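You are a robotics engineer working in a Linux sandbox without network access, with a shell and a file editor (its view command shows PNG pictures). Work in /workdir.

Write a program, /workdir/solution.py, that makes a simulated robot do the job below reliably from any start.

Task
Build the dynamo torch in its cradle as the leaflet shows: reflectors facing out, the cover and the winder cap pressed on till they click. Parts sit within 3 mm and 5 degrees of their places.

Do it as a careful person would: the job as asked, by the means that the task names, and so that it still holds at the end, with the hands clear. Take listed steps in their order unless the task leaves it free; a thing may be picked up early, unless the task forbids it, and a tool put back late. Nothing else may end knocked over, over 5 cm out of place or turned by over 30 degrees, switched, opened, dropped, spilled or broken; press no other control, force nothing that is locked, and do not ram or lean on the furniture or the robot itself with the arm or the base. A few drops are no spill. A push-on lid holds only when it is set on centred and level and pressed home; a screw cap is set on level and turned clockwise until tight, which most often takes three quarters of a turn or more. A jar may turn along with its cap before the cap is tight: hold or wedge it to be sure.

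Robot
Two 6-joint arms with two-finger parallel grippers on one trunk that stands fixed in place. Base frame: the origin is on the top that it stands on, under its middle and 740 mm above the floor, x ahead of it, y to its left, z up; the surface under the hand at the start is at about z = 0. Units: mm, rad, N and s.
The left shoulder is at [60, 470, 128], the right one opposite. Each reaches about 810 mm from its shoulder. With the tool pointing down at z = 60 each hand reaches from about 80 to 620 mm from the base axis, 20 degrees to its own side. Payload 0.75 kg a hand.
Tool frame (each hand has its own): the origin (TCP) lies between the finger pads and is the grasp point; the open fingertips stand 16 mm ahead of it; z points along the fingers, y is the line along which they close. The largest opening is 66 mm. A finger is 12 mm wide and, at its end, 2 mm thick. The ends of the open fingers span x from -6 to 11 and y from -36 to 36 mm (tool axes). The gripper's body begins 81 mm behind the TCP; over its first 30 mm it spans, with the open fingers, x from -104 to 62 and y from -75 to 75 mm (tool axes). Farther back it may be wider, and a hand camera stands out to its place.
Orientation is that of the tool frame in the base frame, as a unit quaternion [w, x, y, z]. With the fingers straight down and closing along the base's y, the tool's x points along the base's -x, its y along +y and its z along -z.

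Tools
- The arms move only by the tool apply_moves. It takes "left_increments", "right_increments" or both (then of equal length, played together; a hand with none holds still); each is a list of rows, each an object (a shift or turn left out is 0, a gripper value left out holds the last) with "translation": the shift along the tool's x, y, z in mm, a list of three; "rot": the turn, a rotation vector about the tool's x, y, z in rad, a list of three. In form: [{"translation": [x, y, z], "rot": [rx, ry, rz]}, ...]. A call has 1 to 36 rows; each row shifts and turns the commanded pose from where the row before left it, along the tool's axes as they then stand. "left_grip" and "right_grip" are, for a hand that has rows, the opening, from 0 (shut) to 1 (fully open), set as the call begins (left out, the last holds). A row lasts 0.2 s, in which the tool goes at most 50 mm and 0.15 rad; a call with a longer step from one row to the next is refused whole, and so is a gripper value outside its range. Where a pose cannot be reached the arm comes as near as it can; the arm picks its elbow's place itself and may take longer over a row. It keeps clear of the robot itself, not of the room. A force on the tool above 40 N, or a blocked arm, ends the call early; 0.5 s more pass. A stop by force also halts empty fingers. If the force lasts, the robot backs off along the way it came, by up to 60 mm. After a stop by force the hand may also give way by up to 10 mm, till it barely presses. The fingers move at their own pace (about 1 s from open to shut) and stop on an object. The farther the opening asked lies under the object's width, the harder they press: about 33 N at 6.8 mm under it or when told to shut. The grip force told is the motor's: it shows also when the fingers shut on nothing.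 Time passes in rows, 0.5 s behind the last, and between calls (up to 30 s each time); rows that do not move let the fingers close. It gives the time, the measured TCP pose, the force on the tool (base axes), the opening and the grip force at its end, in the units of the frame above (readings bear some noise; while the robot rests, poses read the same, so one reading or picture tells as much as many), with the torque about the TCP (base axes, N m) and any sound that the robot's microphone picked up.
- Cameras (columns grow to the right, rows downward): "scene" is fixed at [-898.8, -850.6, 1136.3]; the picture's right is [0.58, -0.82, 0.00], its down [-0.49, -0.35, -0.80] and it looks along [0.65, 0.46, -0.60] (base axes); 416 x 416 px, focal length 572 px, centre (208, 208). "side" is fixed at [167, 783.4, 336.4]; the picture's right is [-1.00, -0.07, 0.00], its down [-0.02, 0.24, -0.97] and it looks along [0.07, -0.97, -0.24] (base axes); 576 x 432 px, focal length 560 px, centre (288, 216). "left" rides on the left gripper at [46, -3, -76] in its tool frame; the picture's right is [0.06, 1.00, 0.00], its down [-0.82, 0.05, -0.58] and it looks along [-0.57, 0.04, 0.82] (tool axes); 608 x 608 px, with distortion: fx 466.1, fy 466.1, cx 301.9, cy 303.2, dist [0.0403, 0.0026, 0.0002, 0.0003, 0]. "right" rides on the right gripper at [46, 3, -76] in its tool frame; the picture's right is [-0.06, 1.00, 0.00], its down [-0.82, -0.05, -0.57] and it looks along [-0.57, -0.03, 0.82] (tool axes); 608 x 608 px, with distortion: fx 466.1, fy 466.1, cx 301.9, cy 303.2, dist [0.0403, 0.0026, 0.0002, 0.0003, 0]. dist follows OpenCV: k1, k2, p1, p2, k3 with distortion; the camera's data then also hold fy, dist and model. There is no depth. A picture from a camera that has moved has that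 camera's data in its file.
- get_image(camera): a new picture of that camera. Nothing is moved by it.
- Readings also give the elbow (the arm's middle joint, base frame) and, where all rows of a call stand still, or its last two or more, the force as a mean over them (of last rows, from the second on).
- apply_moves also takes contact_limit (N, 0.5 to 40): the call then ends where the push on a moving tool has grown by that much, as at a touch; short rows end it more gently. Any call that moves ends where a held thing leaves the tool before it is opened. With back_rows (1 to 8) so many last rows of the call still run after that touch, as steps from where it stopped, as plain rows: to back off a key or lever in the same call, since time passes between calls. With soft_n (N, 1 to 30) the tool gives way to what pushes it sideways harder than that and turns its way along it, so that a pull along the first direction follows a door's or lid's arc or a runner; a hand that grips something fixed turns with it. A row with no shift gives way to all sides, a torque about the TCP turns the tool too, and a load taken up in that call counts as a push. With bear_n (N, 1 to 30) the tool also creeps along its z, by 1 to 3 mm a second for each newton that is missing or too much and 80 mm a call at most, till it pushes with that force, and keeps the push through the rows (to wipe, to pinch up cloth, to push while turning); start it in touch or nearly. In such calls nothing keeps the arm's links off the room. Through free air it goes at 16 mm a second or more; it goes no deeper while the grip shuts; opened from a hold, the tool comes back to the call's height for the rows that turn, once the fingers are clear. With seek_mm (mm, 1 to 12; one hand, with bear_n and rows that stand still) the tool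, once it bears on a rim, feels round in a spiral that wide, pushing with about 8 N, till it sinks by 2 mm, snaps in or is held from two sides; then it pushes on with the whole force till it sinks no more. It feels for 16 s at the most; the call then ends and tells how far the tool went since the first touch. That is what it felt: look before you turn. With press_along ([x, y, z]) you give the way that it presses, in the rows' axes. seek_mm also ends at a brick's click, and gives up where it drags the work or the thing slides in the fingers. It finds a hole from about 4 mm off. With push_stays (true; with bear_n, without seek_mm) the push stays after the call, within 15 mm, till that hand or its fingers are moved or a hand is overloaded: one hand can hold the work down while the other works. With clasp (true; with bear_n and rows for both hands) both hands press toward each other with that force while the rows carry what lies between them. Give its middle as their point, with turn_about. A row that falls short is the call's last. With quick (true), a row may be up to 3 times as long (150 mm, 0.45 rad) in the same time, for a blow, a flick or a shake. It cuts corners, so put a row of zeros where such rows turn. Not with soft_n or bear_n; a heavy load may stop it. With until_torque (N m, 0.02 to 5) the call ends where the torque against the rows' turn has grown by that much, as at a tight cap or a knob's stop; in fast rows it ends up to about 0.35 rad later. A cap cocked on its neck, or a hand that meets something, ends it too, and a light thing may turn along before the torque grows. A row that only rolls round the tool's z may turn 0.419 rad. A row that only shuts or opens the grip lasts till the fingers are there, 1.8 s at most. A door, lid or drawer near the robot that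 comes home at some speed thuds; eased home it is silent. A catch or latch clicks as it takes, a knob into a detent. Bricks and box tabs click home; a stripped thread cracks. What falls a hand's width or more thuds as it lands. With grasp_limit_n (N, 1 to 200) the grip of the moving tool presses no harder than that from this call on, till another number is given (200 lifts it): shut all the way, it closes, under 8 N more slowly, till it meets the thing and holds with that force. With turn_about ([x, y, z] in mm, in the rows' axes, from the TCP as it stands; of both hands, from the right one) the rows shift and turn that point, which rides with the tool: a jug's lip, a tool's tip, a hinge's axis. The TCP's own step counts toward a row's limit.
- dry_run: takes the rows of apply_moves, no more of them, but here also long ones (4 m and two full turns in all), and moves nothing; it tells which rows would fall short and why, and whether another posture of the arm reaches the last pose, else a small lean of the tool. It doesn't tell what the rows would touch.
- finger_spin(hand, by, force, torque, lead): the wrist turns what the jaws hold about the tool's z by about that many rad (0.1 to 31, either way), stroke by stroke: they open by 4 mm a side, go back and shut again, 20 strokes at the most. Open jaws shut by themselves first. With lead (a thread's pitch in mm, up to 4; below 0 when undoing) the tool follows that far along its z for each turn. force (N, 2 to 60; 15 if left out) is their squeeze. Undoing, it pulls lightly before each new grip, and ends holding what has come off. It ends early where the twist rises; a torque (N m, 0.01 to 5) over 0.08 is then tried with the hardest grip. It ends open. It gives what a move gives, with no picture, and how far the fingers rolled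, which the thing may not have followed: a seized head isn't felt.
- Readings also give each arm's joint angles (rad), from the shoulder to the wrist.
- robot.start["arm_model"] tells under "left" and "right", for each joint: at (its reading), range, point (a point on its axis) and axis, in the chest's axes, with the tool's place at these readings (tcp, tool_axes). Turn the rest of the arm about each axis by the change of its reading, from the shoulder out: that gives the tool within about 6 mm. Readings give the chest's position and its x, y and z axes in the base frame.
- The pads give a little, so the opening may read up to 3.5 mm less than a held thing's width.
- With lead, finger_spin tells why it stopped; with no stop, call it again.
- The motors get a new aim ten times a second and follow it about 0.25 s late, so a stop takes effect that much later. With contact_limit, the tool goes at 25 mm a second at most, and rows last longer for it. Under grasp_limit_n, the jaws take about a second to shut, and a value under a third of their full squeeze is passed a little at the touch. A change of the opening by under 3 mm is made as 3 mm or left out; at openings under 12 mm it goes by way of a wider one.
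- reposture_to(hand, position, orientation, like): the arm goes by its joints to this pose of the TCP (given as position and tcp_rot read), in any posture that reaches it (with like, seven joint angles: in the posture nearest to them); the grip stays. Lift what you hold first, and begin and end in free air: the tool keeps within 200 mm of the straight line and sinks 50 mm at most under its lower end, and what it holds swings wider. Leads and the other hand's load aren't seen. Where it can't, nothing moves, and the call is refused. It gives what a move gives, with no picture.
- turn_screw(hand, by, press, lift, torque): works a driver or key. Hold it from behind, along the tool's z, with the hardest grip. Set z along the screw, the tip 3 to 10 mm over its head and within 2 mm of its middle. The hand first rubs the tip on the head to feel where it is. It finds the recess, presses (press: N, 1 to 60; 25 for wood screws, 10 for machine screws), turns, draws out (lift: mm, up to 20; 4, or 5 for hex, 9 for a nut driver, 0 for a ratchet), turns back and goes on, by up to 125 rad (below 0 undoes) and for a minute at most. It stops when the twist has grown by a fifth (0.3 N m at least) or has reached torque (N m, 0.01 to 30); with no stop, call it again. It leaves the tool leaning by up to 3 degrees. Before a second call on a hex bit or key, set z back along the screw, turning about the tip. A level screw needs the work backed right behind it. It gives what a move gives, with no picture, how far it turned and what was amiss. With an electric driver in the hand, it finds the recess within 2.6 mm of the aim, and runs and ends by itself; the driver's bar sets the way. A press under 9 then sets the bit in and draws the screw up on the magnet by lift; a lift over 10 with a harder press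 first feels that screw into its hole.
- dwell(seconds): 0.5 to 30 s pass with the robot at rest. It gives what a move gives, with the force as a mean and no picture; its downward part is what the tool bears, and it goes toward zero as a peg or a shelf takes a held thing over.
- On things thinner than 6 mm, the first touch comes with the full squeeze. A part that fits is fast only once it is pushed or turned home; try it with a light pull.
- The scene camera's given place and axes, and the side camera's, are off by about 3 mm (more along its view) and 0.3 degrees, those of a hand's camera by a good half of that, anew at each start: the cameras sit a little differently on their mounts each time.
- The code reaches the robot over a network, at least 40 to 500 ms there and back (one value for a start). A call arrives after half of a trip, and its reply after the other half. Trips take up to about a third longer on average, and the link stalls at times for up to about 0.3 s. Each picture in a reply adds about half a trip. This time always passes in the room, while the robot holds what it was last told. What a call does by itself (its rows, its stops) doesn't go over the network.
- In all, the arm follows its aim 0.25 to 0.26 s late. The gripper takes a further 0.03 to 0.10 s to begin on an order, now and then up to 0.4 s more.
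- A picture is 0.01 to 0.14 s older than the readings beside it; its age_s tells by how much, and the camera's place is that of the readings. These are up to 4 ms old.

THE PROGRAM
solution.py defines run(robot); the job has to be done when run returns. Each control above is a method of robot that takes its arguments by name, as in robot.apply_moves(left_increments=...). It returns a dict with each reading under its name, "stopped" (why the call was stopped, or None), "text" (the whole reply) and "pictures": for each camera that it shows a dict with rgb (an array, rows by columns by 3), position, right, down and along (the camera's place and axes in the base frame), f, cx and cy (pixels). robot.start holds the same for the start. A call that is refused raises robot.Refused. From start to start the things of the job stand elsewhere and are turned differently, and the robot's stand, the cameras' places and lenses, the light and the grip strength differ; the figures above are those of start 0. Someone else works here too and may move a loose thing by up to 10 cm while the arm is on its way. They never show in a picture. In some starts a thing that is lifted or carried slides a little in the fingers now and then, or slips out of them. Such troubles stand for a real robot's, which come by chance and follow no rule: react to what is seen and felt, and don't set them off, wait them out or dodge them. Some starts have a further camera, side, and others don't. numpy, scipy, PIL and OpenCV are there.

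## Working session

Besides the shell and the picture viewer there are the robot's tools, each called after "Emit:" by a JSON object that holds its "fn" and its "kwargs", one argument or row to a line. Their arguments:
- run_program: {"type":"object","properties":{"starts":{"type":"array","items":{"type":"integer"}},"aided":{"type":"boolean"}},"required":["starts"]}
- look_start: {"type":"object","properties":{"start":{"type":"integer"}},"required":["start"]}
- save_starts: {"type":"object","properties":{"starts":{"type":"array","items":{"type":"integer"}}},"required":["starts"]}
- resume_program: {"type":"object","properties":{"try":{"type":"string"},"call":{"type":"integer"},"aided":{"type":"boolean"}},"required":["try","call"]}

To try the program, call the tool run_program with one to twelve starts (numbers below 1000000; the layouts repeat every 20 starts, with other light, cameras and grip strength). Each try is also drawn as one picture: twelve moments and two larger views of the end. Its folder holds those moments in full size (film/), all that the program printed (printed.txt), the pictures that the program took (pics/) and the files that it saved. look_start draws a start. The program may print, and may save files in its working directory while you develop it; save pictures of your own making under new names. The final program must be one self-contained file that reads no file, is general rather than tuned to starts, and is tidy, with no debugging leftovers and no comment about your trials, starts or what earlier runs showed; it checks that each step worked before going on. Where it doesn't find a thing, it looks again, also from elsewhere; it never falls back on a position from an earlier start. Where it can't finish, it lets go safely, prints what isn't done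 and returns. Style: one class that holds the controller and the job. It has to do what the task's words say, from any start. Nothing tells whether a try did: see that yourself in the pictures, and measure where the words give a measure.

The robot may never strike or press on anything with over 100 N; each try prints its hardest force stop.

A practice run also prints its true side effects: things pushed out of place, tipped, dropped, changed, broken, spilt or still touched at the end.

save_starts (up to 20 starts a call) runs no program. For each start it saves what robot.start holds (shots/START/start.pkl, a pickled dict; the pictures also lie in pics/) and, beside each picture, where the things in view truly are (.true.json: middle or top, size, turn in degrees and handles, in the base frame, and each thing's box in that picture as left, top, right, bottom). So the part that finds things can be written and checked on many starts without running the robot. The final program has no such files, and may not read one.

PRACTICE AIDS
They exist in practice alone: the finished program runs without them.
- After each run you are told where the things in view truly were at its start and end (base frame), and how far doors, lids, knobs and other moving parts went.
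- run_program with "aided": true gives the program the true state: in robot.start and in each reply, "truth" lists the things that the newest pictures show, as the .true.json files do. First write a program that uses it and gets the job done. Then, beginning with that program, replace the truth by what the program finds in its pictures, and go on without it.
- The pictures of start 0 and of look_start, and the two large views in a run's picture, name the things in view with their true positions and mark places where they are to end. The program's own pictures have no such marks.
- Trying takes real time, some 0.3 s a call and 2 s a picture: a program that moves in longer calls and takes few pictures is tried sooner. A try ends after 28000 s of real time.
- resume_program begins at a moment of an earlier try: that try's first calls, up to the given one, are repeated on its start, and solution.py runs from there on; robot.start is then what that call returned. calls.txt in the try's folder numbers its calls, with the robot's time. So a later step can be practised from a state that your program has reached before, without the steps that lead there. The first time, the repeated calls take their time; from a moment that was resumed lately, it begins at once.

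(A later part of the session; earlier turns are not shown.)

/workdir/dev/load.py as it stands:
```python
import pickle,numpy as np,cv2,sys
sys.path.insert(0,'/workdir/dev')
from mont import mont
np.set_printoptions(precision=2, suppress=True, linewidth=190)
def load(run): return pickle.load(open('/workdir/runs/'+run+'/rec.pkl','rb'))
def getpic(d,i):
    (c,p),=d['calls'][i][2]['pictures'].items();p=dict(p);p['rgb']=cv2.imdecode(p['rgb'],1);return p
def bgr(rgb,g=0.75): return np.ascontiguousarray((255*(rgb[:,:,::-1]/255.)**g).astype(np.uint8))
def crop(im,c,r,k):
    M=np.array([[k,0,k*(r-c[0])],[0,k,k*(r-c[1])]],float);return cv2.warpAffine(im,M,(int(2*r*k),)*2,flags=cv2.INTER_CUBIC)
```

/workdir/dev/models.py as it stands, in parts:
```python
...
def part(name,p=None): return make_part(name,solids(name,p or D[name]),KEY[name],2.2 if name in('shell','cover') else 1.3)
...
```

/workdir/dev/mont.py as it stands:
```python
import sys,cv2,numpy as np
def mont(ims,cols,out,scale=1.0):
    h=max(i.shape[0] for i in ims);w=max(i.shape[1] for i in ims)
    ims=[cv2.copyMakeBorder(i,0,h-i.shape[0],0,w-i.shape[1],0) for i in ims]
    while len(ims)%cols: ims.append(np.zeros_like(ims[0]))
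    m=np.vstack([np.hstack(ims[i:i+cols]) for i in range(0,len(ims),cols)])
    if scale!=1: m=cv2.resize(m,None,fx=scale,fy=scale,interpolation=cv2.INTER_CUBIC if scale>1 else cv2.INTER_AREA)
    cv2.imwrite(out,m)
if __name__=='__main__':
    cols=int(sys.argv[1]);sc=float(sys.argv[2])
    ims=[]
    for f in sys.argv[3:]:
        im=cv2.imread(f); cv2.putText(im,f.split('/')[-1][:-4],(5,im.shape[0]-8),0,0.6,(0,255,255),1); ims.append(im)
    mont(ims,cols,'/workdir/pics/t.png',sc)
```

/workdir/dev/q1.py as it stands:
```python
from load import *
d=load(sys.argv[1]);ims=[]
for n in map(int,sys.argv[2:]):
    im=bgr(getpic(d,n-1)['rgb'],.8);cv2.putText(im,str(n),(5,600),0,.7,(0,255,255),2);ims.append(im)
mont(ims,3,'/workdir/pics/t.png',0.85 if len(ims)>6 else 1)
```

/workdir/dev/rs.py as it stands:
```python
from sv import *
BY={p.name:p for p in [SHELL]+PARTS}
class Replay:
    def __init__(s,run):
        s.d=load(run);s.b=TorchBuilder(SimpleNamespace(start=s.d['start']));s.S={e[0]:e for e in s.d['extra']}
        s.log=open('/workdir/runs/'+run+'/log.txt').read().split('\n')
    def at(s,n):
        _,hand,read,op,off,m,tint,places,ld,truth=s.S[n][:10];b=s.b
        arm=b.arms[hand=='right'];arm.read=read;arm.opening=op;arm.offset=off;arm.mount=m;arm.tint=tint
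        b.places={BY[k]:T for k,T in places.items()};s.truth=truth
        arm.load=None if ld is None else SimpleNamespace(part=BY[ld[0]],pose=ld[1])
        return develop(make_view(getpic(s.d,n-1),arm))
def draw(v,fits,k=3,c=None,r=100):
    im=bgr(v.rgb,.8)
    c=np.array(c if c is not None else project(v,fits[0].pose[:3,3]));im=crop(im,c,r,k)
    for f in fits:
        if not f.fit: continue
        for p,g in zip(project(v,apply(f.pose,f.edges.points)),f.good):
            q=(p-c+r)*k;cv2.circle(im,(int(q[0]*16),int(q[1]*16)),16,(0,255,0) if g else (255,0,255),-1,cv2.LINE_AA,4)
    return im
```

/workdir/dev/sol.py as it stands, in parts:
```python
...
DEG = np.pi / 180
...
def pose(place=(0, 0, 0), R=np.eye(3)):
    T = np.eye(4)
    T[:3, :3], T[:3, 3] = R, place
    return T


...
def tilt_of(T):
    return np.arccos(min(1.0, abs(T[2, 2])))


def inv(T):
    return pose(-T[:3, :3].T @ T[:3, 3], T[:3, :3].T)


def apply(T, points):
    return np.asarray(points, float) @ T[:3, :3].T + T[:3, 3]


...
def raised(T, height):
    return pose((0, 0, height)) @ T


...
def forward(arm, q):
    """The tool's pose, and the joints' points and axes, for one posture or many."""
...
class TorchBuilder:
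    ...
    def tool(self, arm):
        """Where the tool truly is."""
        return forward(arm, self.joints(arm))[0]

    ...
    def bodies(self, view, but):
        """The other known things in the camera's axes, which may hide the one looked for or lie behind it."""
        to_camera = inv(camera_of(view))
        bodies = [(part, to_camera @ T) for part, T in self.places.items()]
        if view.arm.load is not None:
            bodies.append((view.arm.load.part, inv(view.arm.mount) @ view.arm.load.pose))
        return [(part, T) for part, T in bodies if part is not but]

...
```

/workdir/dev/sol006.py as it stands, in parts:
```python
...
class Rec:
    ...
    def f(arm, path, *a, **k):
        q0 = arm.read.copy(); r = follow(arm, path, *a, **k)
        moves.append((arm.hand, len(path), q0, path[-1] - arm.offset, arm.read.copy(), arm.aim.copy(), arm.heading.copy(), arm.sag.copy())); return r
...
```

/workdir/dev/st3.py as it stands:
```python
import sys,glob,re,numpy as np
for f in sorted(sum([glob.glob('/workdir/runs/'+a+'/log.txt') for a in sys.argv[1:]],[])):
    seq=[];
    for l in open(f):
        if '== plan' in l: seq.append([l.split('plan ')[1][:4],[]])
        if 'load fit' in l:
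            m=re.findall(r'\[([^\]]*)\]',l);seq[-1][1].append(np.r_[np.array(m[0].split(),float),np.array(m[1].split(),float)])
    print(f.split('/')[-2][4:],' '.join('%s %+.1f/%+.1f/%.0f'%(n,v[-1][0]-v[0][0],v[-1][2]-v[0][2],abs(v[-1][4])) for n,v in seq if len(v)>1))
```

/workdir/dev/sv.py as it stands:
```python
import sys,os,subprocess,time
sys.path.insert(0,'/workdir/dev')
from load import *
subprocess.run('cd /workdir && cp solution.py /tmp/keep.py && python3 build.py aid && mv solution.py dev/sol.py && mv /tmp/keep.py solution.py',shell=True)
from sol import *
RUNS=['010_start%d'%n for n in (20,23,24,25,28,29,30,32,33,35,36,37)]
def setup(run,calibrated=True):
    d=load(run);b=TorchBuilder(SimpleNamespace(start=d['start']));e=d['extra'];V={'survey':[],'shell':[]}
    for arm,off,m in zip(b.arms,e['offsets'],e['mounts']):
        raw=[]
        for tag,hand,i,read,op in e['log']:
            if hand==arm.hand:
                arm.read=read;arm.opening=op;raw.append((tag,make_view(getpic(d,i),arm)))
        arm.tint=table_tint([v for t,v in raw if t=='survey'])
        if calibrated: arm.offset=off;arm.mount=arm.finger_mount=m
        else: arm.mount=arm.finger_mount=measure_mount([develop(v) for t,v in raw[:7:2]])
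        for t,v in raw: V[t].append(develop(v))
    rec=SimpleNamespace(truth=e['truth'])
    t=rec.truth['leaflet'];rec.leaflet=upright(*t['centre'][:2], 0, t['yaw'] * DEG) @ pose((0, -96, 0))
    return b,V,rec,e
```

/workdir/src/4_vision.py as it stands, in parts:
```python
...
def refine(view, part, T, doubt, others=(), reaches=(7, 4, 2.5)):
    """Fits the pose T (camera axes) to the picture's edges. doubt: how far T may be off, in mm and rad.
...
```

```bash
cd /workdir; grep -A75 -m1 'plan cover' runs/024_start99948/log.txt | cut -c1-150 | awk 'NR<=52 || NR%6==0'; tail -22 runs/024_start99948/log.txt | cut -c1-130
```

```text
 254 == plan cover right gap 18 hold 0 lean 0 [160. -80.]
 257 locate cover True suits 0.91 fit 0.84 n 132 [ 0.14 -0.72  0.82  0.12] [ 240.56 -229.55   -0.99] -154 T [240.0, -228.0, 13.0] y-154.0 t0
 259 locate cover True suits 0.92 fit 0.83 n 131 [ 0.22 -0.05  0.39  0.04] [ 240.34 -229.61   -0.6 ] -154 T [240.0, -228.0, 13.0] y-154.0 t0
 265    load fit 0.04 n 5 [ 1.71  0.   25.14] [ 0. -0.  0.] open 55.1
 268    load fit 0.00 n 0 [ 1.71  0.   25.14] [ 0. -0.  0.] open 55.1
 273    lower [0 0] from [-0.79  0.72  9.75] to [-0.74  0.89  9.63] 
 273 !! Setback: the cover does not get down to the table.
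 277    load fit 0.00 n 0 [ 1.71  0.   25.14] [ 0. -0.  0.] open 54.8
 282    lower [0 0] from [ 1.68 -0.06 13.73] to [ 1.71  1.15 13.93] 
 282 !! Setback: the cover does not get down to the table.
 286    load fit 0.00 n 0 [ 1.71  0.   25.14] [ 0. -0.  0.] open 54.8
 291    lower [0 0] from [-0.64  1.28 13.52] to [ 0.79  3.   13.22] 
 291 !! Setback: the cover does not get down to the table.
 295    load fit 0.00 n 0 [ 1.71  0.   25.14] [ 0. -0.  0.] open 55.1
 300    lower [0 0] from [ 2.15  1.98 13.03] to [ 2.17  2.09 13.14] 
 300 !! Setback: the cover does not get down to the table.
 303 !!    STOPPED 303 apply_moves stopped in row 6 (right hand): the held thing left the tool; the commanded pose is now the measured one
 303 !! Setback: the right arm was stopped: the cover is not in the fingers.
 306 locate cover True suits 0.94 fit 0.74 n 198 [-17.86  -1.37  -1.53   8.89] [ 302.07 -162.82   -1.53] 9 T [301.0, -160.0, 13.0] y9.0 t0
 306 == plan cover right gap 18 hold 0 lean 0 [140. -20.]
 309 locate cover True suits 0.94 fit 0.95 n 147 [ 0.35  0.22 -0.41 -0.02] [ 302.38 -162.55   -1.93] 9 T [301.0, -160.0, 13.0] y9.0 t0
 311 locate cover True suits 0.90 fit 0.92 n 145 [0.02 0.09 0.01 0.01] [ 302.39 -162.46   -1.92] 9 T [301.0, -160.0, 13.0] y9.0 t0
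 318    load fit 0.79 n 102 [ 1.34 -0.22 24.14] [-0.08  0.19 -0.02] open 54.8
 321    load fit 0.57 n 75 [ 1.5  -0.16 23.93] [-0.07  0.   -0.23] open 54.8
 325    lower [0 0] from [-0.83  0.75  1.95] to [ 0.29  0.17 -0.74] 
 331 locate cover True suits 0.96 fit 0.99 n 206 [-0.04  0.01 -0.95 -0.26] [139.58 -19.76  -0.95] 90 T [139.0, -18.0, 13.0] y90.0 t0
 331 == plan cover left gap 18 hold 0 lean 0 
 336 locate cover True suits 0.95 fit 0.89 n 114 [ 0.57  0.52 -0.54 -0.17] [139.07 -19.19  -1.5 ] 90 T [139.0, -18.0, 13.0] y90.0 t0
 338 locate cover True suits 0.91 fit 0.90 n 121 [ 0.04  0.05  0.43 -0.09] [139.01 -19.14  -1.06] 89 T [139.0, -18.0, 13.0] y90.0 t0
 345    load fit 0.74 n 84 [ 1.27  0.14 20.67] [ -0.04   0.06 179.65] open 54.8
 348    load fit 0.00 n 0 [ 1.27  0.14 20.67] [ -0.04   0.06 179.65] open 55.1
 348    seat fit 0.00 n 0 [0. 0. 0.]
 358    lower [0. 0.] from [ 0.79  0.19 24.57] to [ 0.58  0.51 12.82] 
 359    load fit 0.00 n 0 [ 1.27  0.14 20.67] [ -0.04   0.06 179.65] open 55.1
 364    lower [-0.75 -0.25] from [-0.26 -0.03 15.15] to [ 0.41  0.74 12.82] 
 365    load fit 0.00 n 0 [ 1.27  0.14 20.67] [ -0.04   0.06 179.65] open 55.1
 372    lower [1.25 0.  ] from [ 0.86  0.12 16.84] to [ 1.69  0.37 12.82] 
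 373    load fit 0.00 n 0 [ 1.27  0.14 20.67] [ -0.04   0.06 179.65] open 55.1
 378    lower [-1.25 -0.25] from [-0.62 -0.39 15.94] to [-0.66 -0.5  15.25] 
 379    load fit 0.00 n 0 [ 1.27  0.14 20.67] [ -0.04   0.06 179.65] open 55.1
 388    lower [-1.25  0.25] from [-1.38  0.57 18.82] to [ 0.18  0.55 12.63] 
 389    load fit 0.00 n 0 [ 1.27  0.14 20.67] [ -0.04   0.06 179.65] open 55.1
 393    lower [ 0.5  -0.75] from [ 0.13 -1.46 16.23] to [ 1.7  -1.26 15.33] 
 394    load fit 0.00 n 0 [ 1.27  0.14 20.67] [ -0.04   0.06 179.65] open 55.1
 402    lower [ 0.   -0.75] from [ 0.55 -0.47 19.05] to [ 0.18 -0.7  15.65] 
 403    load fit 0.00 n 0 [ 1.27  0.14 20.67] [ -0.04   0.06 179.65] open 55.1
 411    lower [1.5 0. ] from [ 1.9   0.53 19.13] to [ 1.88  0.12 12.43] 
 412    load fit 0.00 n 0 [ 1.27  0.14 20.67] [ -0.04   0.06 179.65] open 55.1
 422    lower [-1.75  0.5 ] from [-0.44 -0.45 16.18] to [-0.37 -0.02 12.55] 
 423    load fit 0.00 n 0 [ 1.27  0.14 20.67] [ -0.04   0.06 179.65] open 55.1
 430    lower [2. 0.] from [ 2.27  0.26 16.02] to [ 2.13  0.17 15.02] 
 431    load fit 0.00 n 0 [ 1.27  0.14 20.67] [ -0.04   0.06 179.65] open 55.1
 442    load fit 0.00 n 0 [ 1.27  0.14 20.67] [ -0.04   0.06 179.65] open 55.1
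 463    load fit 0.00 n 0 [ 1.27  0.14 20.67] [ -0.04   0.06 179.65] open 55.1
 487    load fit 0.03 n 3 [ 1.27  0.14 20.67] [ -0.04   0.06 179.65] open 55.1
 513    load fit 0.00 n 0 [ 1.27  0.14 20.67] [ -0.04   0.06 179.65] open 55.1
 513    load fit 0.00 n 0 [ 1.27  0.14 20.67] [ -0.04   0.06 179.65] open 55.1
 514 !! Setback: the cover does not go into its place.
 518    load fit 0.00 n 0 [ 1.27  0.14 20.67] [ -0.04   0.06 179.65] open 55.1
 523    lower [0 0] from [-0.68  0.04 10.61] to [-2.06 -0.2  11.09] 
 523 !! Setback: the cover does not get down to the table.
 527    load fit 0.00 n 0 [ 1.27  0.14 20.67] [ -0.04   0.06 179.65] open 55.1
 532    lower [0 0] from [ 0.14 -1.42 10.75] to [ 0.14 -1.41 10.75] 
 532 !! Setback: the cover does not get down to the table.
 536    load fit 0.00 n 0 [ 1.27  0.14 20.67] [ -0.04   0.06 179.65] open 55.1
 541    lower [0 0] from [-1.16 -2.07 10.51] to [-1.13 -2.06 10.5 ] 
 541 !! Setback: the cover does not get down to the table.
 545    load fit 0.00 n 0 [ 1.27  0.14 20.67] [ -0.04   0.06 179.65] open 55.1
 550    lower [0 0] from [ 0.48 -2.6  10.54] to [ 0.44 -2.68 10.46] 
 550 !! Setback: the cover does not get down to the table.
 554    load fit 0.00 n 0 [ 1.27  0.14 20.67] [ -0.04   0.06 179.65] open 55.1
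 559    lower [0 0] from [ 0.75 -1.26 10.44] to [ 0.75 -1.26 10.44] 
 559 !! Setback: the cover does not get down to the table.
 563    load fit 0.31 n 35 [ 1.27  0.14 20.67] [ -0.04   0.06 179.65] open 55.1
 565 !!    STOPPED 565 apply_moves stopped in row 1 (left hand): the force on the tool passed its limit at 40 N (the readings are 
 565 !! Setback: the left arm was stopped: stopped in row 1 (left hand): the force on the tool passed its limit at 40 N (the readi
 565 !! Not fitted: cover, winder, winder cap.
 565 !! time 740.8 565 fitted 5
```

```bash
cd /workdir/dev; python3 q1.py 024_start99948 265 268 286 345 348 359; python3 - <<'E'
from load import *
d=load('024_start99948')
for i in list(range(260,278))+list(range(299,305))+list(range(342,350))+[358,359,563,564]:
    n,k,r=d['calls'][i]
    h='right' if i<330 else 'left'
    t=[t for t in r.get('truth') or [] if t['name']=='torch cover']
    print(i+1,n[:6],len(k.get(h+'_increments',[])),r.get('time'),r.get(h+'_position'),r.get(h+'_opening'),r.get(h+'_grip_force'),r.get(h+'_ft_force'),r.get('heard'),(t[0]['centre'],t[0]['yaw'],t[0].get('tilt')) if t else '')
E
```

```text
261 apply_ 1 407.0 [236.0, -228.9, 50.0] 66.0 0.1 [0.2, 0.4, 2.7] None ([240.0, -228.0, 13.0], -154.0, 0)
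262 apply_ 4 408.5 [236.6, -229.7, 26.7] 66.0 0.1 [0.6, 0.3, 3.7] None ([240.0, -228.0, 13.0], -154.0, 0)
263 apply_ 1 410.1 [236.3, -230.0, 26.1] 54.8 33.0 [2.3, 2.5, 3.1] None ([240.0, -228.0, 13.0], -154.0, 0)
264 apply_ 4 411.5 [236.3, -229.8, 46.7] 55.1 33.1 [-0.4, 0.1, -5.4] None ([241.0, -228.0, 23.0], -154.0, 0)
265 get_im 0 None None None None None None ([241.0, -228.0, 23.0], -154.0, 0)
266 repost 0 412.8 [236.6, -230.1, 46.7] 55.1 32.9 [1.0, -1.2, -0.6] None ([241.0, -228.0, 23.0], -154.0, 0)
267 apply_ 31 419.7 [158.3, -78.9, 52.2] 55.1 33.1 [1.5, 0.8, 1.4] None ([158.0, -77.0, 28.0], 0.0, 0)
268 get_im 0 None None None None None None ([158.0, -77.0, 27.0], 0.0, 0)
269 apply_ 3 421.4 [158.8, -79.5, 37.9] 55.1 33.2 [0.1, 1.5, 14.8] None ([158.0, -77.0, 13.0], 0.0, 0)
270 apply_ 1 422.2 [158.8, -79.5, 37.8] 55.1 32.9 [0.0, -0.6, 18.4] None ([158.0, -77.0, 13.0], 0.0, 0)
271 apply_ 1 423.1 [158.8, -79.5, 37.8] 55.1 33.0 [-2.2, -4.2, 20.0] None ([158.0, -77.0, 13.0], 0.0, 0)
272 apply_ 2 424.2 [158.9, -79.3, 37.8] 55.1 33.1 [-3.2, -5.9, 15.7] None ([158.0, -77.0, 13.0], 0.0, 0)
273 apply_ 2 425.2 [158.9, -79.3, 37.7] 55.1 32.9 [-1.4, -0.1, 22.5] None ([158.0, -77.0, 13.0], 0.0, 0)
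274 apply_ 1 426.1 [158.9, -79.3, 37.7] 55.1 32.6 [-0.6, 2.2, 21.9] None ([158.0, -77.0, 13.0], 0.0, 0)
275 repost 0 427.0 [158.9, -79.5, 37.9] 55.1 33.5 [0.2, -1.3, 0.8] None ([158.0, -77.0, 13.0], 0.0, 0)
276 apply_ 6 428.9 [200.3, -121.6, 52.2] 54.8 32.9 [-1.2, 1.4, 3.2] None ([200.0, -120.0, 23.0], 0.0, 0)
277 get_im 0 None None None None None None ([200.0, -120.0, 23.0], 0.0, 0)
278 apply_ 3 430.5 [201.0, -120.0, 41.8] 54.8 32.7 [-0.5, -4.9, 24.0] None ([201.0, -118.0, 13.0], 0.0, 0)
300 apply_ 3 454.9 [281.8, -117.7, 41.3] 55.1 32.6 [-2.0, -6.8, 16.9] None ([281.0, -116.0, 13.0], 0.0, 0)
301 apply_ 1 455.8 [281.8, -117.6, 41.3] 55.1 33.1 [-2.7, -4.8, 17.6] None ([281.0, -116.0, 13.0], 0.0, 0)
302 repost 0 456.7 [281.8, -117.6, 41.4] 55.1 33.4 [0.0, -0.2, 1.6] None ([281.0, -116.0, 13.0], 0.0, 0)
303 apply_ 6 459.0 [319.5, -160.4, 57.9] 0.0 25.7 [-1.6, -2.5, 0.0] None ([301.0, -160.0, 13.0], 9.0, 0)
304 repost 0 460.0 [319.5, -160.4, 57.9] 0.0 26.0 [-1.5, -1.1, -1.8] None ([301.0, -160.0, 13.0], 9.0, 0)
305 apply_ 10 462.7 [298.9, -187.9, 125.9] 66.0 0.1 [4.6, 7.0, 0.0] None ([301.0, -160.0, 13.0], 9.0, 0)
343 apply_ 1 509.4 [140.5, -18.7, 21.3] 54.8 33.2 [-0.5, -1.1, 2.2] None ([138.0, -18.0, 14.0], 90.0, 0)
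344 apply_ 4 510.9 [140.2, -17.9, 39.1] 54.8 33.0 [-0.4, -0.5, -5.2] None ([138.0, -17.0, 31.0], 90.0, 0)
345 get_im 0 None None None None None None ([138.0, -17.0, 31.0], 90.0, 0)
346 repost 0 512.2 [140.3, -17.8, 39.1] 54.8 33.4 [-0.5, 1.0, -0.6] None ([138.0, -17.0, 31.0], 90.0, 0)
347 apply_ 31 519.3 [258.4, 92.5, 88.2] 55.1 32.6 [0.3, -1.2, 2.4] None ([256.0, 91.0, 69.0], -83.0, 2)
348 get_im 0 None None None None None None ([256.0, 91.0, 69.0], -83.0, 2)
349 apply_ 3 520.9 [257.8, 91.7, 66.2] 55.1 33.1 [0.1, -0.2, 1.9] None ([256.0, 90.0, 47.0], -83.0, 2)
350 apply_ 1 521.8 [258.2, 92.2, 66.4] 55.1 32.9 [-1.7, 4.1, -3.3] None ([256.0, 91.0, 47.0], -83.0, 2)
359 get_im 0 None None None None None None ([257.0, 89.0, 36.0], -83.0, 0)
360 apply_ 3 531.6 [258.9, 90.1, 58.8] 55.1 33.2 [-0.3, 0.3, -4.2] None ([257.0, 89.0, 40.0], -83.0, 1)
564 apply_ 3 739.6 [102.5, 262.2, 30.3] 55.1 33.3 [-0.8, 6.9, 35.1] None ([99.0, 261.0, 13.0], 0.0, 0)
565 apply_ 1 740.8 [102.5, 262.1, 30.3] 55.1 33.6 [-0.4, 0.1, 2.2] None ([99.0, 261.0, 13.0], 0.0, 0)
```

View /workdir/pics/t.png

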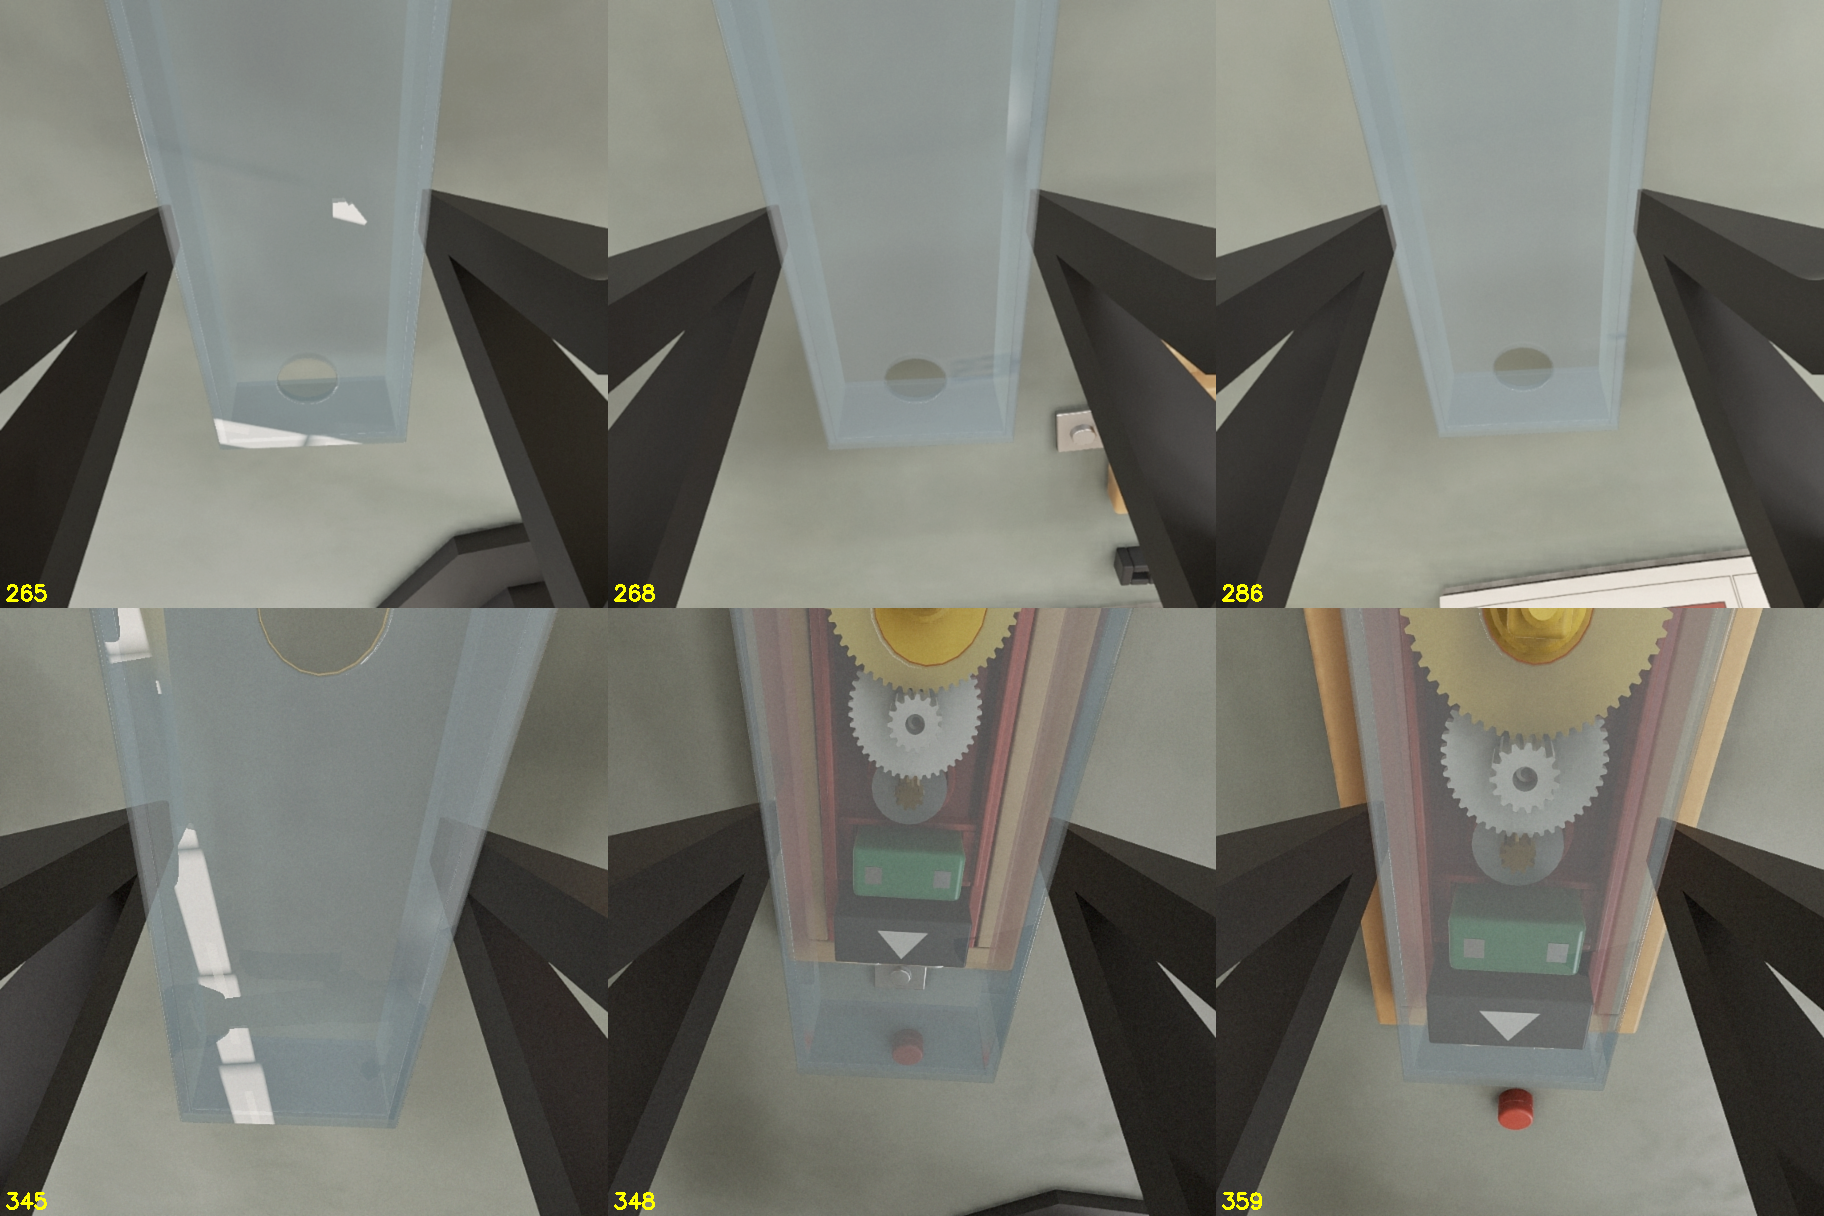

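```bash
cd /workdir/dev; cat > t3.py <<'E'
from rs import *
for run in sys.argv[1:]:
    R=Replay(run);out=[];k=0
    for l in R.log:
        if 'load fit' not in l: continue
        n=int(l.split()[0])
        if n not in R.S or (run.endswith('99948') and not(n in(265,268,277,286,348,359,365,379,518,563))): continue
        v=R.at(n);b=R.b;arm=v.arm;part=arm.load.part;others=b.bodies(v,part);k+=1
        slides=np.r_[0,-2.5,np.arange(2.5,part.high[2]-part.holds[0].height,2.5)]
        fits=[refine(v,part,inv(arm.mount)@raised(arm.load.pose,s),(0.4,0.3,1.5,0.005,0.03,0.01),others) for s in slides]
        sc=[f.fit+0.12*(i==0) for i,f in enumerate(fits)];i=int(np.argmax(sc));j=int(np.argmax(sc[:4]))
        dz=lambda f:(arm.mount@f.pose)[2,3]-arm.load.pose[2,3] if f.fit else 0
        if abs(dz(fits[i])-dz(fits[j]))>1 or fits[i].fit<.4: print(run,n,part.name,'new %.1f (%.2f) old %.1f (%.2f)'%(dz(fits[i]),fits[i].fit,dz(fits[j]),fits[j].fit),[round(f.fit*100) for f in fits])
    print(run,k)
E
(python3 t3.py 024_start99948 024_start61785 024_start55564 024_start345691 023_start3160 023_start17441 023_start28902 > /tmp/a.txt 2>&1 &  sleep 5; python3 t3.py 024_start456712 024_start567833 024_start678954 024_start789075 023_start40523 023_start77306 023_start83227 >/tmp/b.txt 2>&1; wait); cat /tmp/a.txt /tmp/b.txt; cd ..; python3 dev/st3.py '023_*' '024_*' | awk '{o=$1; for(i=2;i<NF;i+=2){split($(i+1),a,"/"); if(a[2]>1.2) o=o" "$i" "a[2]} print o}'
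```

```text
024_start99948 265 cover new 11.4 (0.81) old -0.1 (0.04) [4, 1, 0, 0, 78, 78, 81, 81, 18]
024_start99948 268 cover new 11.0 (0.92) old 0.0 (0.00) [0, 0, 0, 0, 92, 89, 88, 86, 1]
024_start99948 277 cover new 16.0 (0.92) old 0.0 (0.00) [0, 0, 0, 0, 0, 0, 92, 90, 89]
024_start99948 286 cover new 15.3 (0.93) old 0.0 (0.00) [0, 0, 0, 0, 0, 92, 93, 93, 93]
024_start99948 348 cover new 11.9 (0.66) old 0.0 (0.00) [0, 0, 7, 8, 10, 66, 66, 55, 51]
024_start99948 359 cover new 11.5 (0.74) old 0.0 (0.00) [0, 0, 2, 8, 34, 74, 74, 67, 47]
024_start99948 365 cover new 11.6 (0.75) old 0.0 (0.00) [0, 0, 1, 10, 35, 75, 74, 65, 44]
024_start99948 379 cover new 11.5 (0.74) old 0.0 (0.00) [0, 0, 0, 9, 74, 74, 74, 61, 41]
024_start99948 518 cover new 11.5 (0.81) old 0.0 (0.00) [0, 0, 0, 7, 36, 81, 78, 48, 12]
024_start99948 563 cover new 10.6 (0.76) old 8.2 (0.31) [0, 0, 5, 31, 75, 75, 76, 47, 13]
024_start99948 10
024_start61785 37
024_start55564 256 small gear new -0.6 (0.37) old -0.6 (0.37) [37, 35, 20, 22, 18]
024_start55564 339 drive gear new 0.7 (0.31) old 0.7 (0.31) [31, 39, 25, 29, 24, 19, 12, 8]
024_start55564 35
024_start345691 24
023_start3160 196 small gear new -3.4 (0.29) old -3.4 (0.29) [13, 29, 17, 17, 11]
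023_start3160 199 small gear new -0.0 (0.17) old -0.0 (0.17) [17, 25, 11, 14, 9]
023_start3160 205 small gear new -0.6 (0.16) old -0.6 (0.16) [16, 18, 11, 12, 12]
023_start3160 213 small gear new -0.4 (0.17) old -0.4 (0.17) [17, 21, 10, 9, 13]
023_start3160 219 small gear new -0.5 (0.16) old -0.5 (0.16) [16, 21, 10, 9, 10]
023_start3160 228 small gear new -0.5 (0.19) old -0.5 (0.19) [19, 11, 16, 6, 9]
023_start3160 238 small gear new -0.0 (0.08) old -0.0 (0.08) [8, 18, 12, 4, 8]
023_start3160 244 small gear new -0.5 (0.17) old -0.5 (0.17) [17, 14, 9, 6, 8]
023_start3160 251 small gear new -0.0 (0.12) old -0.0 (0.12) [12, 22, 14, 15, 10]
023_start3160 261 small gear new 0.0 (0.09) old 0.0 (0.09) [9, 16, 8, 8, 9]
023_start3160 268 small gear new -0.1 (0.13) old -0.1 (0.13) [13, 14, 13, 9, 7]
023_start3160 277 small gear new -0.1 (0.10) old -0.1 (0.10) [10, 12, 16, 9, 8]
023_start3160 286 small gear new -0.1 (0.06) old -0.1 (0.06) [6, 14, 12, 8, 8]
023_start3160 295 small gear new -0.3 (0.11) old -0.3 (0.11) [11, 18, 10, 15, 9]
023_start3160 302 small gear new -0.6 (0.16) old -0.6 (0.16) [16, 15, 10, 12, 12]
023_start3160 311 small gear new -0.4 (0.12) old -0.4 (0.12) [12, 14, 12, 10, 12]
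023_start3160 323 small gear new 0.2 (0.17) old 0.2 (0.17) [17, 14, 17, 11, 15]
023_start3160 38
023_start17441 24
023_start28902 26
024_start456712 27
024_start567833 346 winder new 7.1 (0.75) old -1.1 (0.74) [61, 74, 61, 44, 75, 33, 0, 0, 0, 0, 0]
024_start567833 26
024_start678954 260 drive gear new -0.5 (0.39) old -0.5 (0.39) [39, 46, 34, 34, 26, 19, 13, 15]
024_start678954 270 drive gear new -0.1 (0.40) old -0.1 (0.40) [40, 44, 28, 28, 28, 20, 12, 6]
024_start678954 30
024_start789075 26
023_start40523 203 small gear new -0.1 (0.39) old -0.1 (0.39) [39, 34, 42, 29, 22]
023_start40523 24
023_start77306 239 small gear new 0.0 (0.37) old 0.0 (0.37) [37, 20, 34, 26, 17]
023_start77306 26
023_start83227 219 small gear new -0.0 (0.39) old -0.0 (0.39) [39, 26, 25, 17, 17]
023_start83227 24
start123409
start17441
start234570
start28902
start3160
start345691
start40523
start55564
start61785
start77306
start83227 refl +2.6 cell +1.4
start99948
start345691 cove +3.8
start456712
start55564
start567833
start61785
start678954
start789075 driv +4.7 cove +6.6 wind +2.2
start99948
```

```bash
cd /workdir; grep -B1 -A42 -m1 'plan small' runs/023_start3160/log.txt | cut -c1-150 | awk 'NR<=9 || /lower|seated/'; cd dev; cat > t1.py <<'E'
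from rs import *
ims=[]
for run,n in (('023_start3160',196),('023_start3160',199),('023_start3160',205),('024_start55564',256),('023_start40523',203),('023_start77306',239)):
    R=Replay(run)
    v=R.at(n);b=R.b;arm=v.arm;part=arm.load.part
    fit=refine(v,part,inv(arm.mount)@arm.load.pose,(0.4,0.3,1.5,0.005,0.03,0.01),b.bodies(v,part))
    print(n,fit.fit,fit.count,(arm.mount@fit.pose)[:3,3],R.truth[part.name]['centre'],b.tool(arm)[:3,3])
    ims.append(draw(v,[fit],k=3,r=90))
mont(ims,3,'/workdir/pics/t.png',1)
E
python3 t1.py
```

```text
 185 locate small gear True suits 0.94 fit 0.86 n 100 [-0.18 -0.53  0.12 -0.  ] [374.37 -18.97   0.12] 0 T [369.0, -18.0, 7.0] y-53.0 t0
 185 == plan small gear right gap 18 hold 0 lean 0 
 188 locate small gear True suits 0.98 fit 0.74 n 89 [-0.52  0.47  0.36 -0.  ] [373.85 -18.5    0.48] 0 T [369.0, -18.0, 7.0] y-53.0 t0
 190 locate small gear True suits 0.97 fit 0.60 n 73 [-0.08 -0.27 -0.03 -0.  ] [373.77 -18.77   0.44] 0 T [369.0, -18.0, 7.0] y-53.0 t0
 196    load fit 0.31 n 18 [ 2.75  0.   22.2 ] [ 0. -0.  0.] open 10.8
 199    load fit 0.17 n 13 [ 2.75  0.   22.2 ] [ 0. -0.  0.] open 10.8
 199    seat fit 0.61 n 315 [ 0.51  0.06 -0.03]
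 204    lower [0. 0.] from [-0.54  0.55 13.42] to [-1.16  0.21  8.07] 
 205    load fit 0.16 n 12 [ 2.75  0.   22.2 ] [ 0. -0.  0.] open 10.8
 212    lower [0.75 0.  ] from [ 0.85  0.07 11.  ] to [-0.52  0.57  7.97] 
 218    lower [ 1.25 -0.25] from [ 0.65 -0.47 10.95] to [0.71 0.31 8.05] 
 227    lower [-1.25  0.  ] from [-0.39  0.94 10.57] to [-1.02  0.31  8.04] 
 237    lower [ 0.5  -0.75] from [-0.7  -0.11 11.87] to [-0.51 -0.29  7.86] 
 243    lower [-1.5   0.25] from [-1.11 -0.41 11.5 ] to [-2.    0.64  8.04] 
 250    lower [0.75 1.  ] from [ 1.12  0.61 11.3 ] to [0.48 2.12 8.02] 
 260    lower [0. 1.] from [ 1.03  0.48 11.47] to [-0.9   0.99  7.96] 
 267    lower [1.5  0.25] from [ 1.59  0.62 10.73] to [-0.01  1.01  8.08] 
 276    lower [-1.5  -0.75] from [-0.95 -1.33 10.42] to [-2.29 -0.06  8.15] 
 285    lower [2. 0.] from [ 2.02  0.66 10.62] to [0.9  0.57 7.88] 
 294    lower [-1.25  1.  ] from [-1.3   1.27 10.22] to [-1.03  1.35  7.74] 
 301    lower [ 1.   -1.25] from [ 1.22 -1.29 10.91] to [ 1.5  -1.2   7.93] 
 310    lower [ 0.75 -1.25] from [ 1.47 -1.69 10.89] to [-0.47 -0.98  7.86] 
 322    lower [-2.    0.75] from [-1.53  0.42 10.67] to [-3.6   0.84 -1.68] 
 330    seated small gear fit 0.60 n 74 [-1.31  0.93  0.04  0.07  0.3  -0.05] T [254.0, -64.0, 36.0] y178.0 t0 True
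196 0.13114754098360656 8 [ 2.62 -0.02 22.18] [368.0, -20.0, 23.0] [373.37 -20.28  36.41]
199 0.16883116883116883 13 [ 2.64  0.07 22.19] [253.0, -68.0, 70.0] [258.49 -67.6   83.12]
205 0.16 12 [ 2.57  0.01 21.56] [253.0, -67.0, 46.0] [258.12 -67.43  59.4 ]
256 0.3709677419354839 23 [ 1.64 -0.15 21.78] [177.0, 83.0, 25.0] [184.42  80.92  39.94]
203 0.3918918918918919 29 [ 2.11 -0.07 21.35] [284.0, 63.0, 36.0] [275.53  62.85  51.84]
239 0.3698630136986301 27 [ 1.87  0.05 22.32] [294.0, 14.0, 36.0] [293.66  15.42  51.12]
```

View /workdir/pics/t.png

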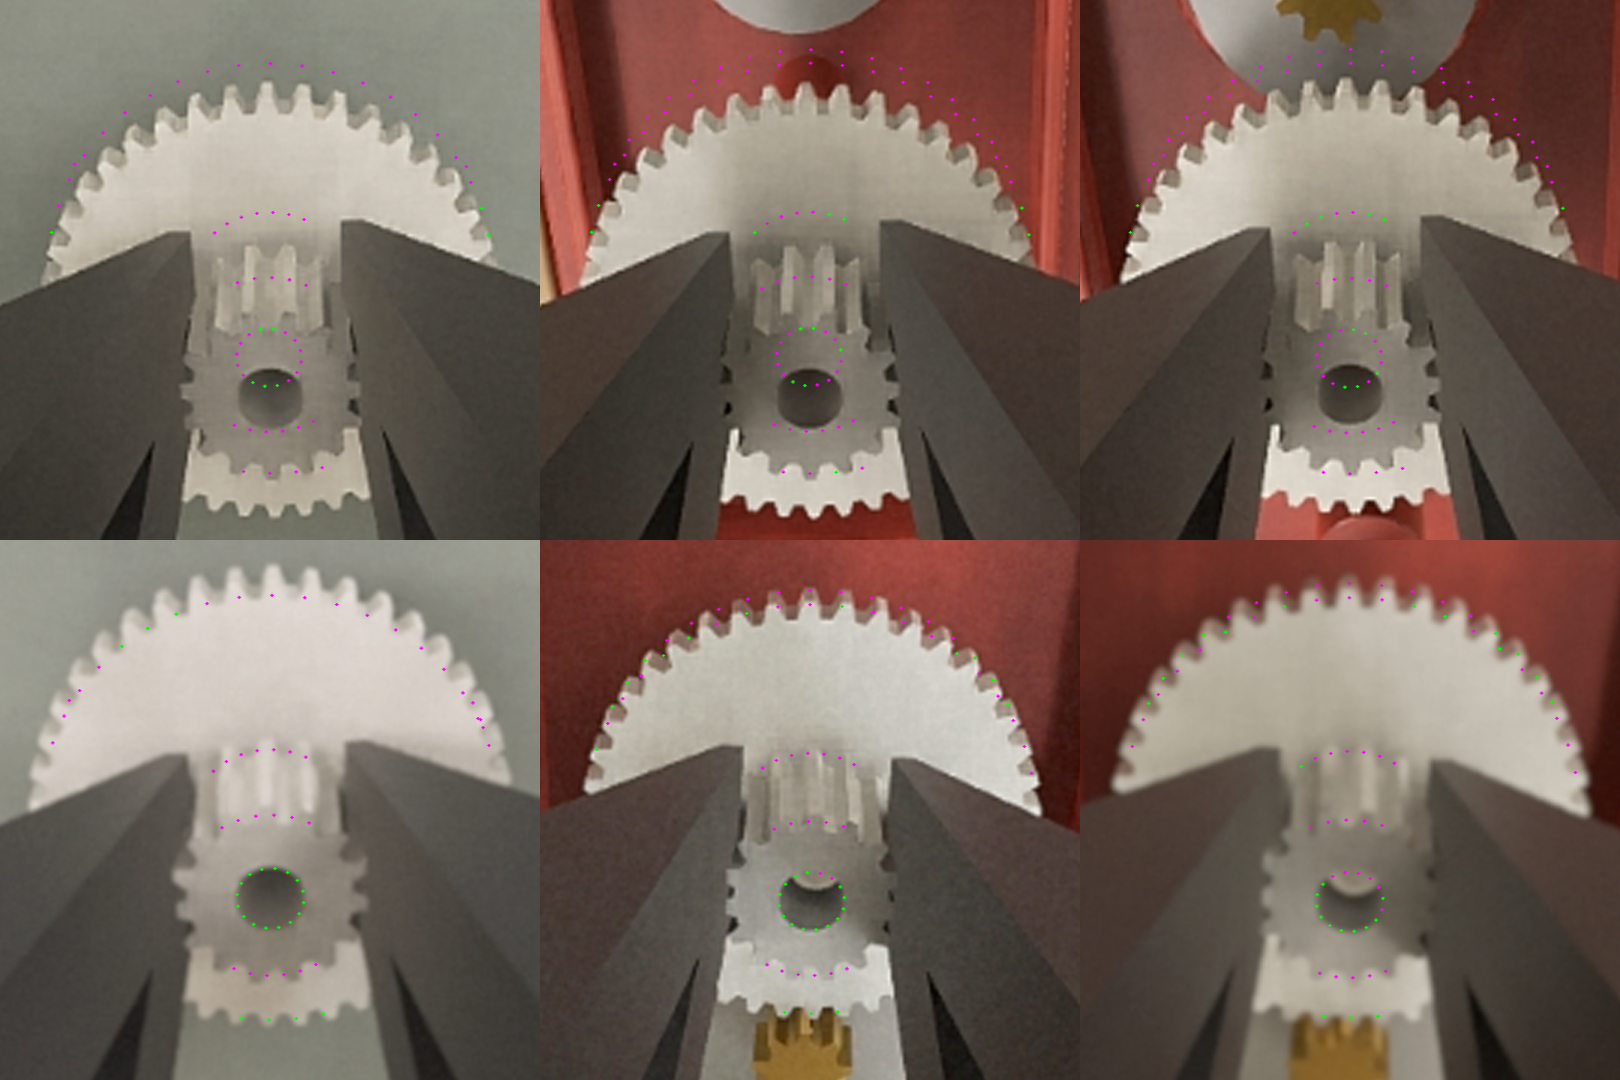

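```bash
cd /workdir/dev; cat > t4.py <<'E'
from rs import *
import glob
TR={'cover':'torch cover','winder':'torch winder'}
for f in sorted(sum([glob.glob('/workdir/runs/%s/rec.pkl'%a) for a in sys.argv[1:]],[])):
    run=f.split('/')[-2];R=Replay(run);prev=None;out=[]
    for n,e in R.S.items():
        _,hand,read,op,off,m,tint,places,ld,truth=e[:10]
        if ld is None: prev=None;continue
        arm=R.b.arms[hand=='right'];T=forward(arm,read+off)[0];t=truth[TR.get(ld[0],ld[0])];P=T@ld[1]
        e=np.array(t['centre'])-apply(P,BY[ld[0]].middle);dt=t.get('tilt',0)-tilt_of(P)/DEG
        if abs(e[2])>3.2 or abs(dt)>2.5: out.append('%s@%d dz %.1f tilt %.0f/%d'%(ld[0][:8],n,e[2],tilt_of(P)/DEG,t.get('tilt')))
    if out: print(run,out[:5])
E
python3 t4.py '019*' '02*'
```

```text
020_start123 ['reflecto@94 dz 3.2 tilt 1/1']
020_start124 ['cell pac@126 dz 5.3 tilt 1/0', 'cell pac@129 dz 5.8 tilt 0/0']
020_start127 ['drive ge@240 dz 3.4 tilt 1/1', 'winder c@350 dz 3.6 tilt 1/1']
020_start128 ['cell pac@135 dz -3.6 tilt 0/4', 'cell pac@142 dz -2.1 tilt 0/4']
021_start130 ['reflecto@124 dz -1.8 tilt 0/3', 'dynamo@192 dz 5.8 tilt 1/1', 'dynamo@195 dz 4.1 tilt 0/0', 'drive ge@320 dz 3.5 tilt 0/0', 'drive ge@323 dz 3.3 tilt 0/1']
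021_start132 ['dynamo@160 dz 3.4 tilt 0/0']
021_start137 ['winder@353 dz 4.8 tilt 1/1']
021_start256 ['reflecto@92 dz 3.3 tilt 1/0', 'winder c@433 dz 3.4 tilt 0/0']
021_start464 ['dynamo@197 dz 3.4 tilt 0/1']
022_start102 ['cover@281 dz -3.2 tilt 0/1']
022_start106 ['cell pac@163 dz -2.2 tilt 0/3']
022_start109 ['winder@339 dz 5.0 tilt 0/0', 'winder@342 dz -1.1 tilt 0/3']
022_start111 ['cover@274 dz -4.2 tilt 0/1', 'winder@308 dz -2.0 tilt 0/4']
022_start112 ['cover@308 dz -4.2 tilt 0/0']
023_start123409 ['winder@306 dz -0.8 tilt 0/5', 'winder@331 dz 5.5 tilt 0/0', 'winder@334 dz 1.6 tilt 0/3']
023_start234570 ['drive ge@313 dz 4.2 tilt 1/1', 'cover@377 dz 3.9 tilt 1/1']
023_start77306 ['reflecto@97 dz 3.5 tilt 0/0']
023_start83227 ['cell pac@147 dz -2.0 tilt 0/3']
024_start55564 ['reflecto@99 dz 3.9 tilt 0/0', 'cell pac@157 dz 3.3 tilt 1/1', 'drive ge@352 dz 3.3 tilt 0/1', 'winder@416 dz -1.5 tilt 0/3']
024_start567833 ['drive ge@266 dz -1.5 tilt 0/3']
024_start61785 ['dynamo@159 dz 3.4 tilt 1/0', 'cover@288 dz 4.8 tilt 1/0']
024_start678954 ['dynamo@161 dz 3.9 tilt 0/0', 'dynamo@164 dz 3.2 tilt 0/0', 'dynamo@174 dz 4.1 tilt 0/0', 'drive ge@257 dz 3.6 tilt 1/1', 'drive ge@260 dz 3.2 tilt 0/0']
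024_start789075 ['cell pac@176 dz 3.9 tilt 0/0', 'cover@307 dz -6.3 tilt 0/1']
024_start99948 ['cover@265 dz -9.7 tilt 0/0', 'cover@268 dz -10.1 tilt 0/0', 'cover@277 dz -14.3 tilt 0/0', 'cover@286 dz -13.7 tilt 0/0', 'cover@295 dz -12.9 tilt 0/1']
```

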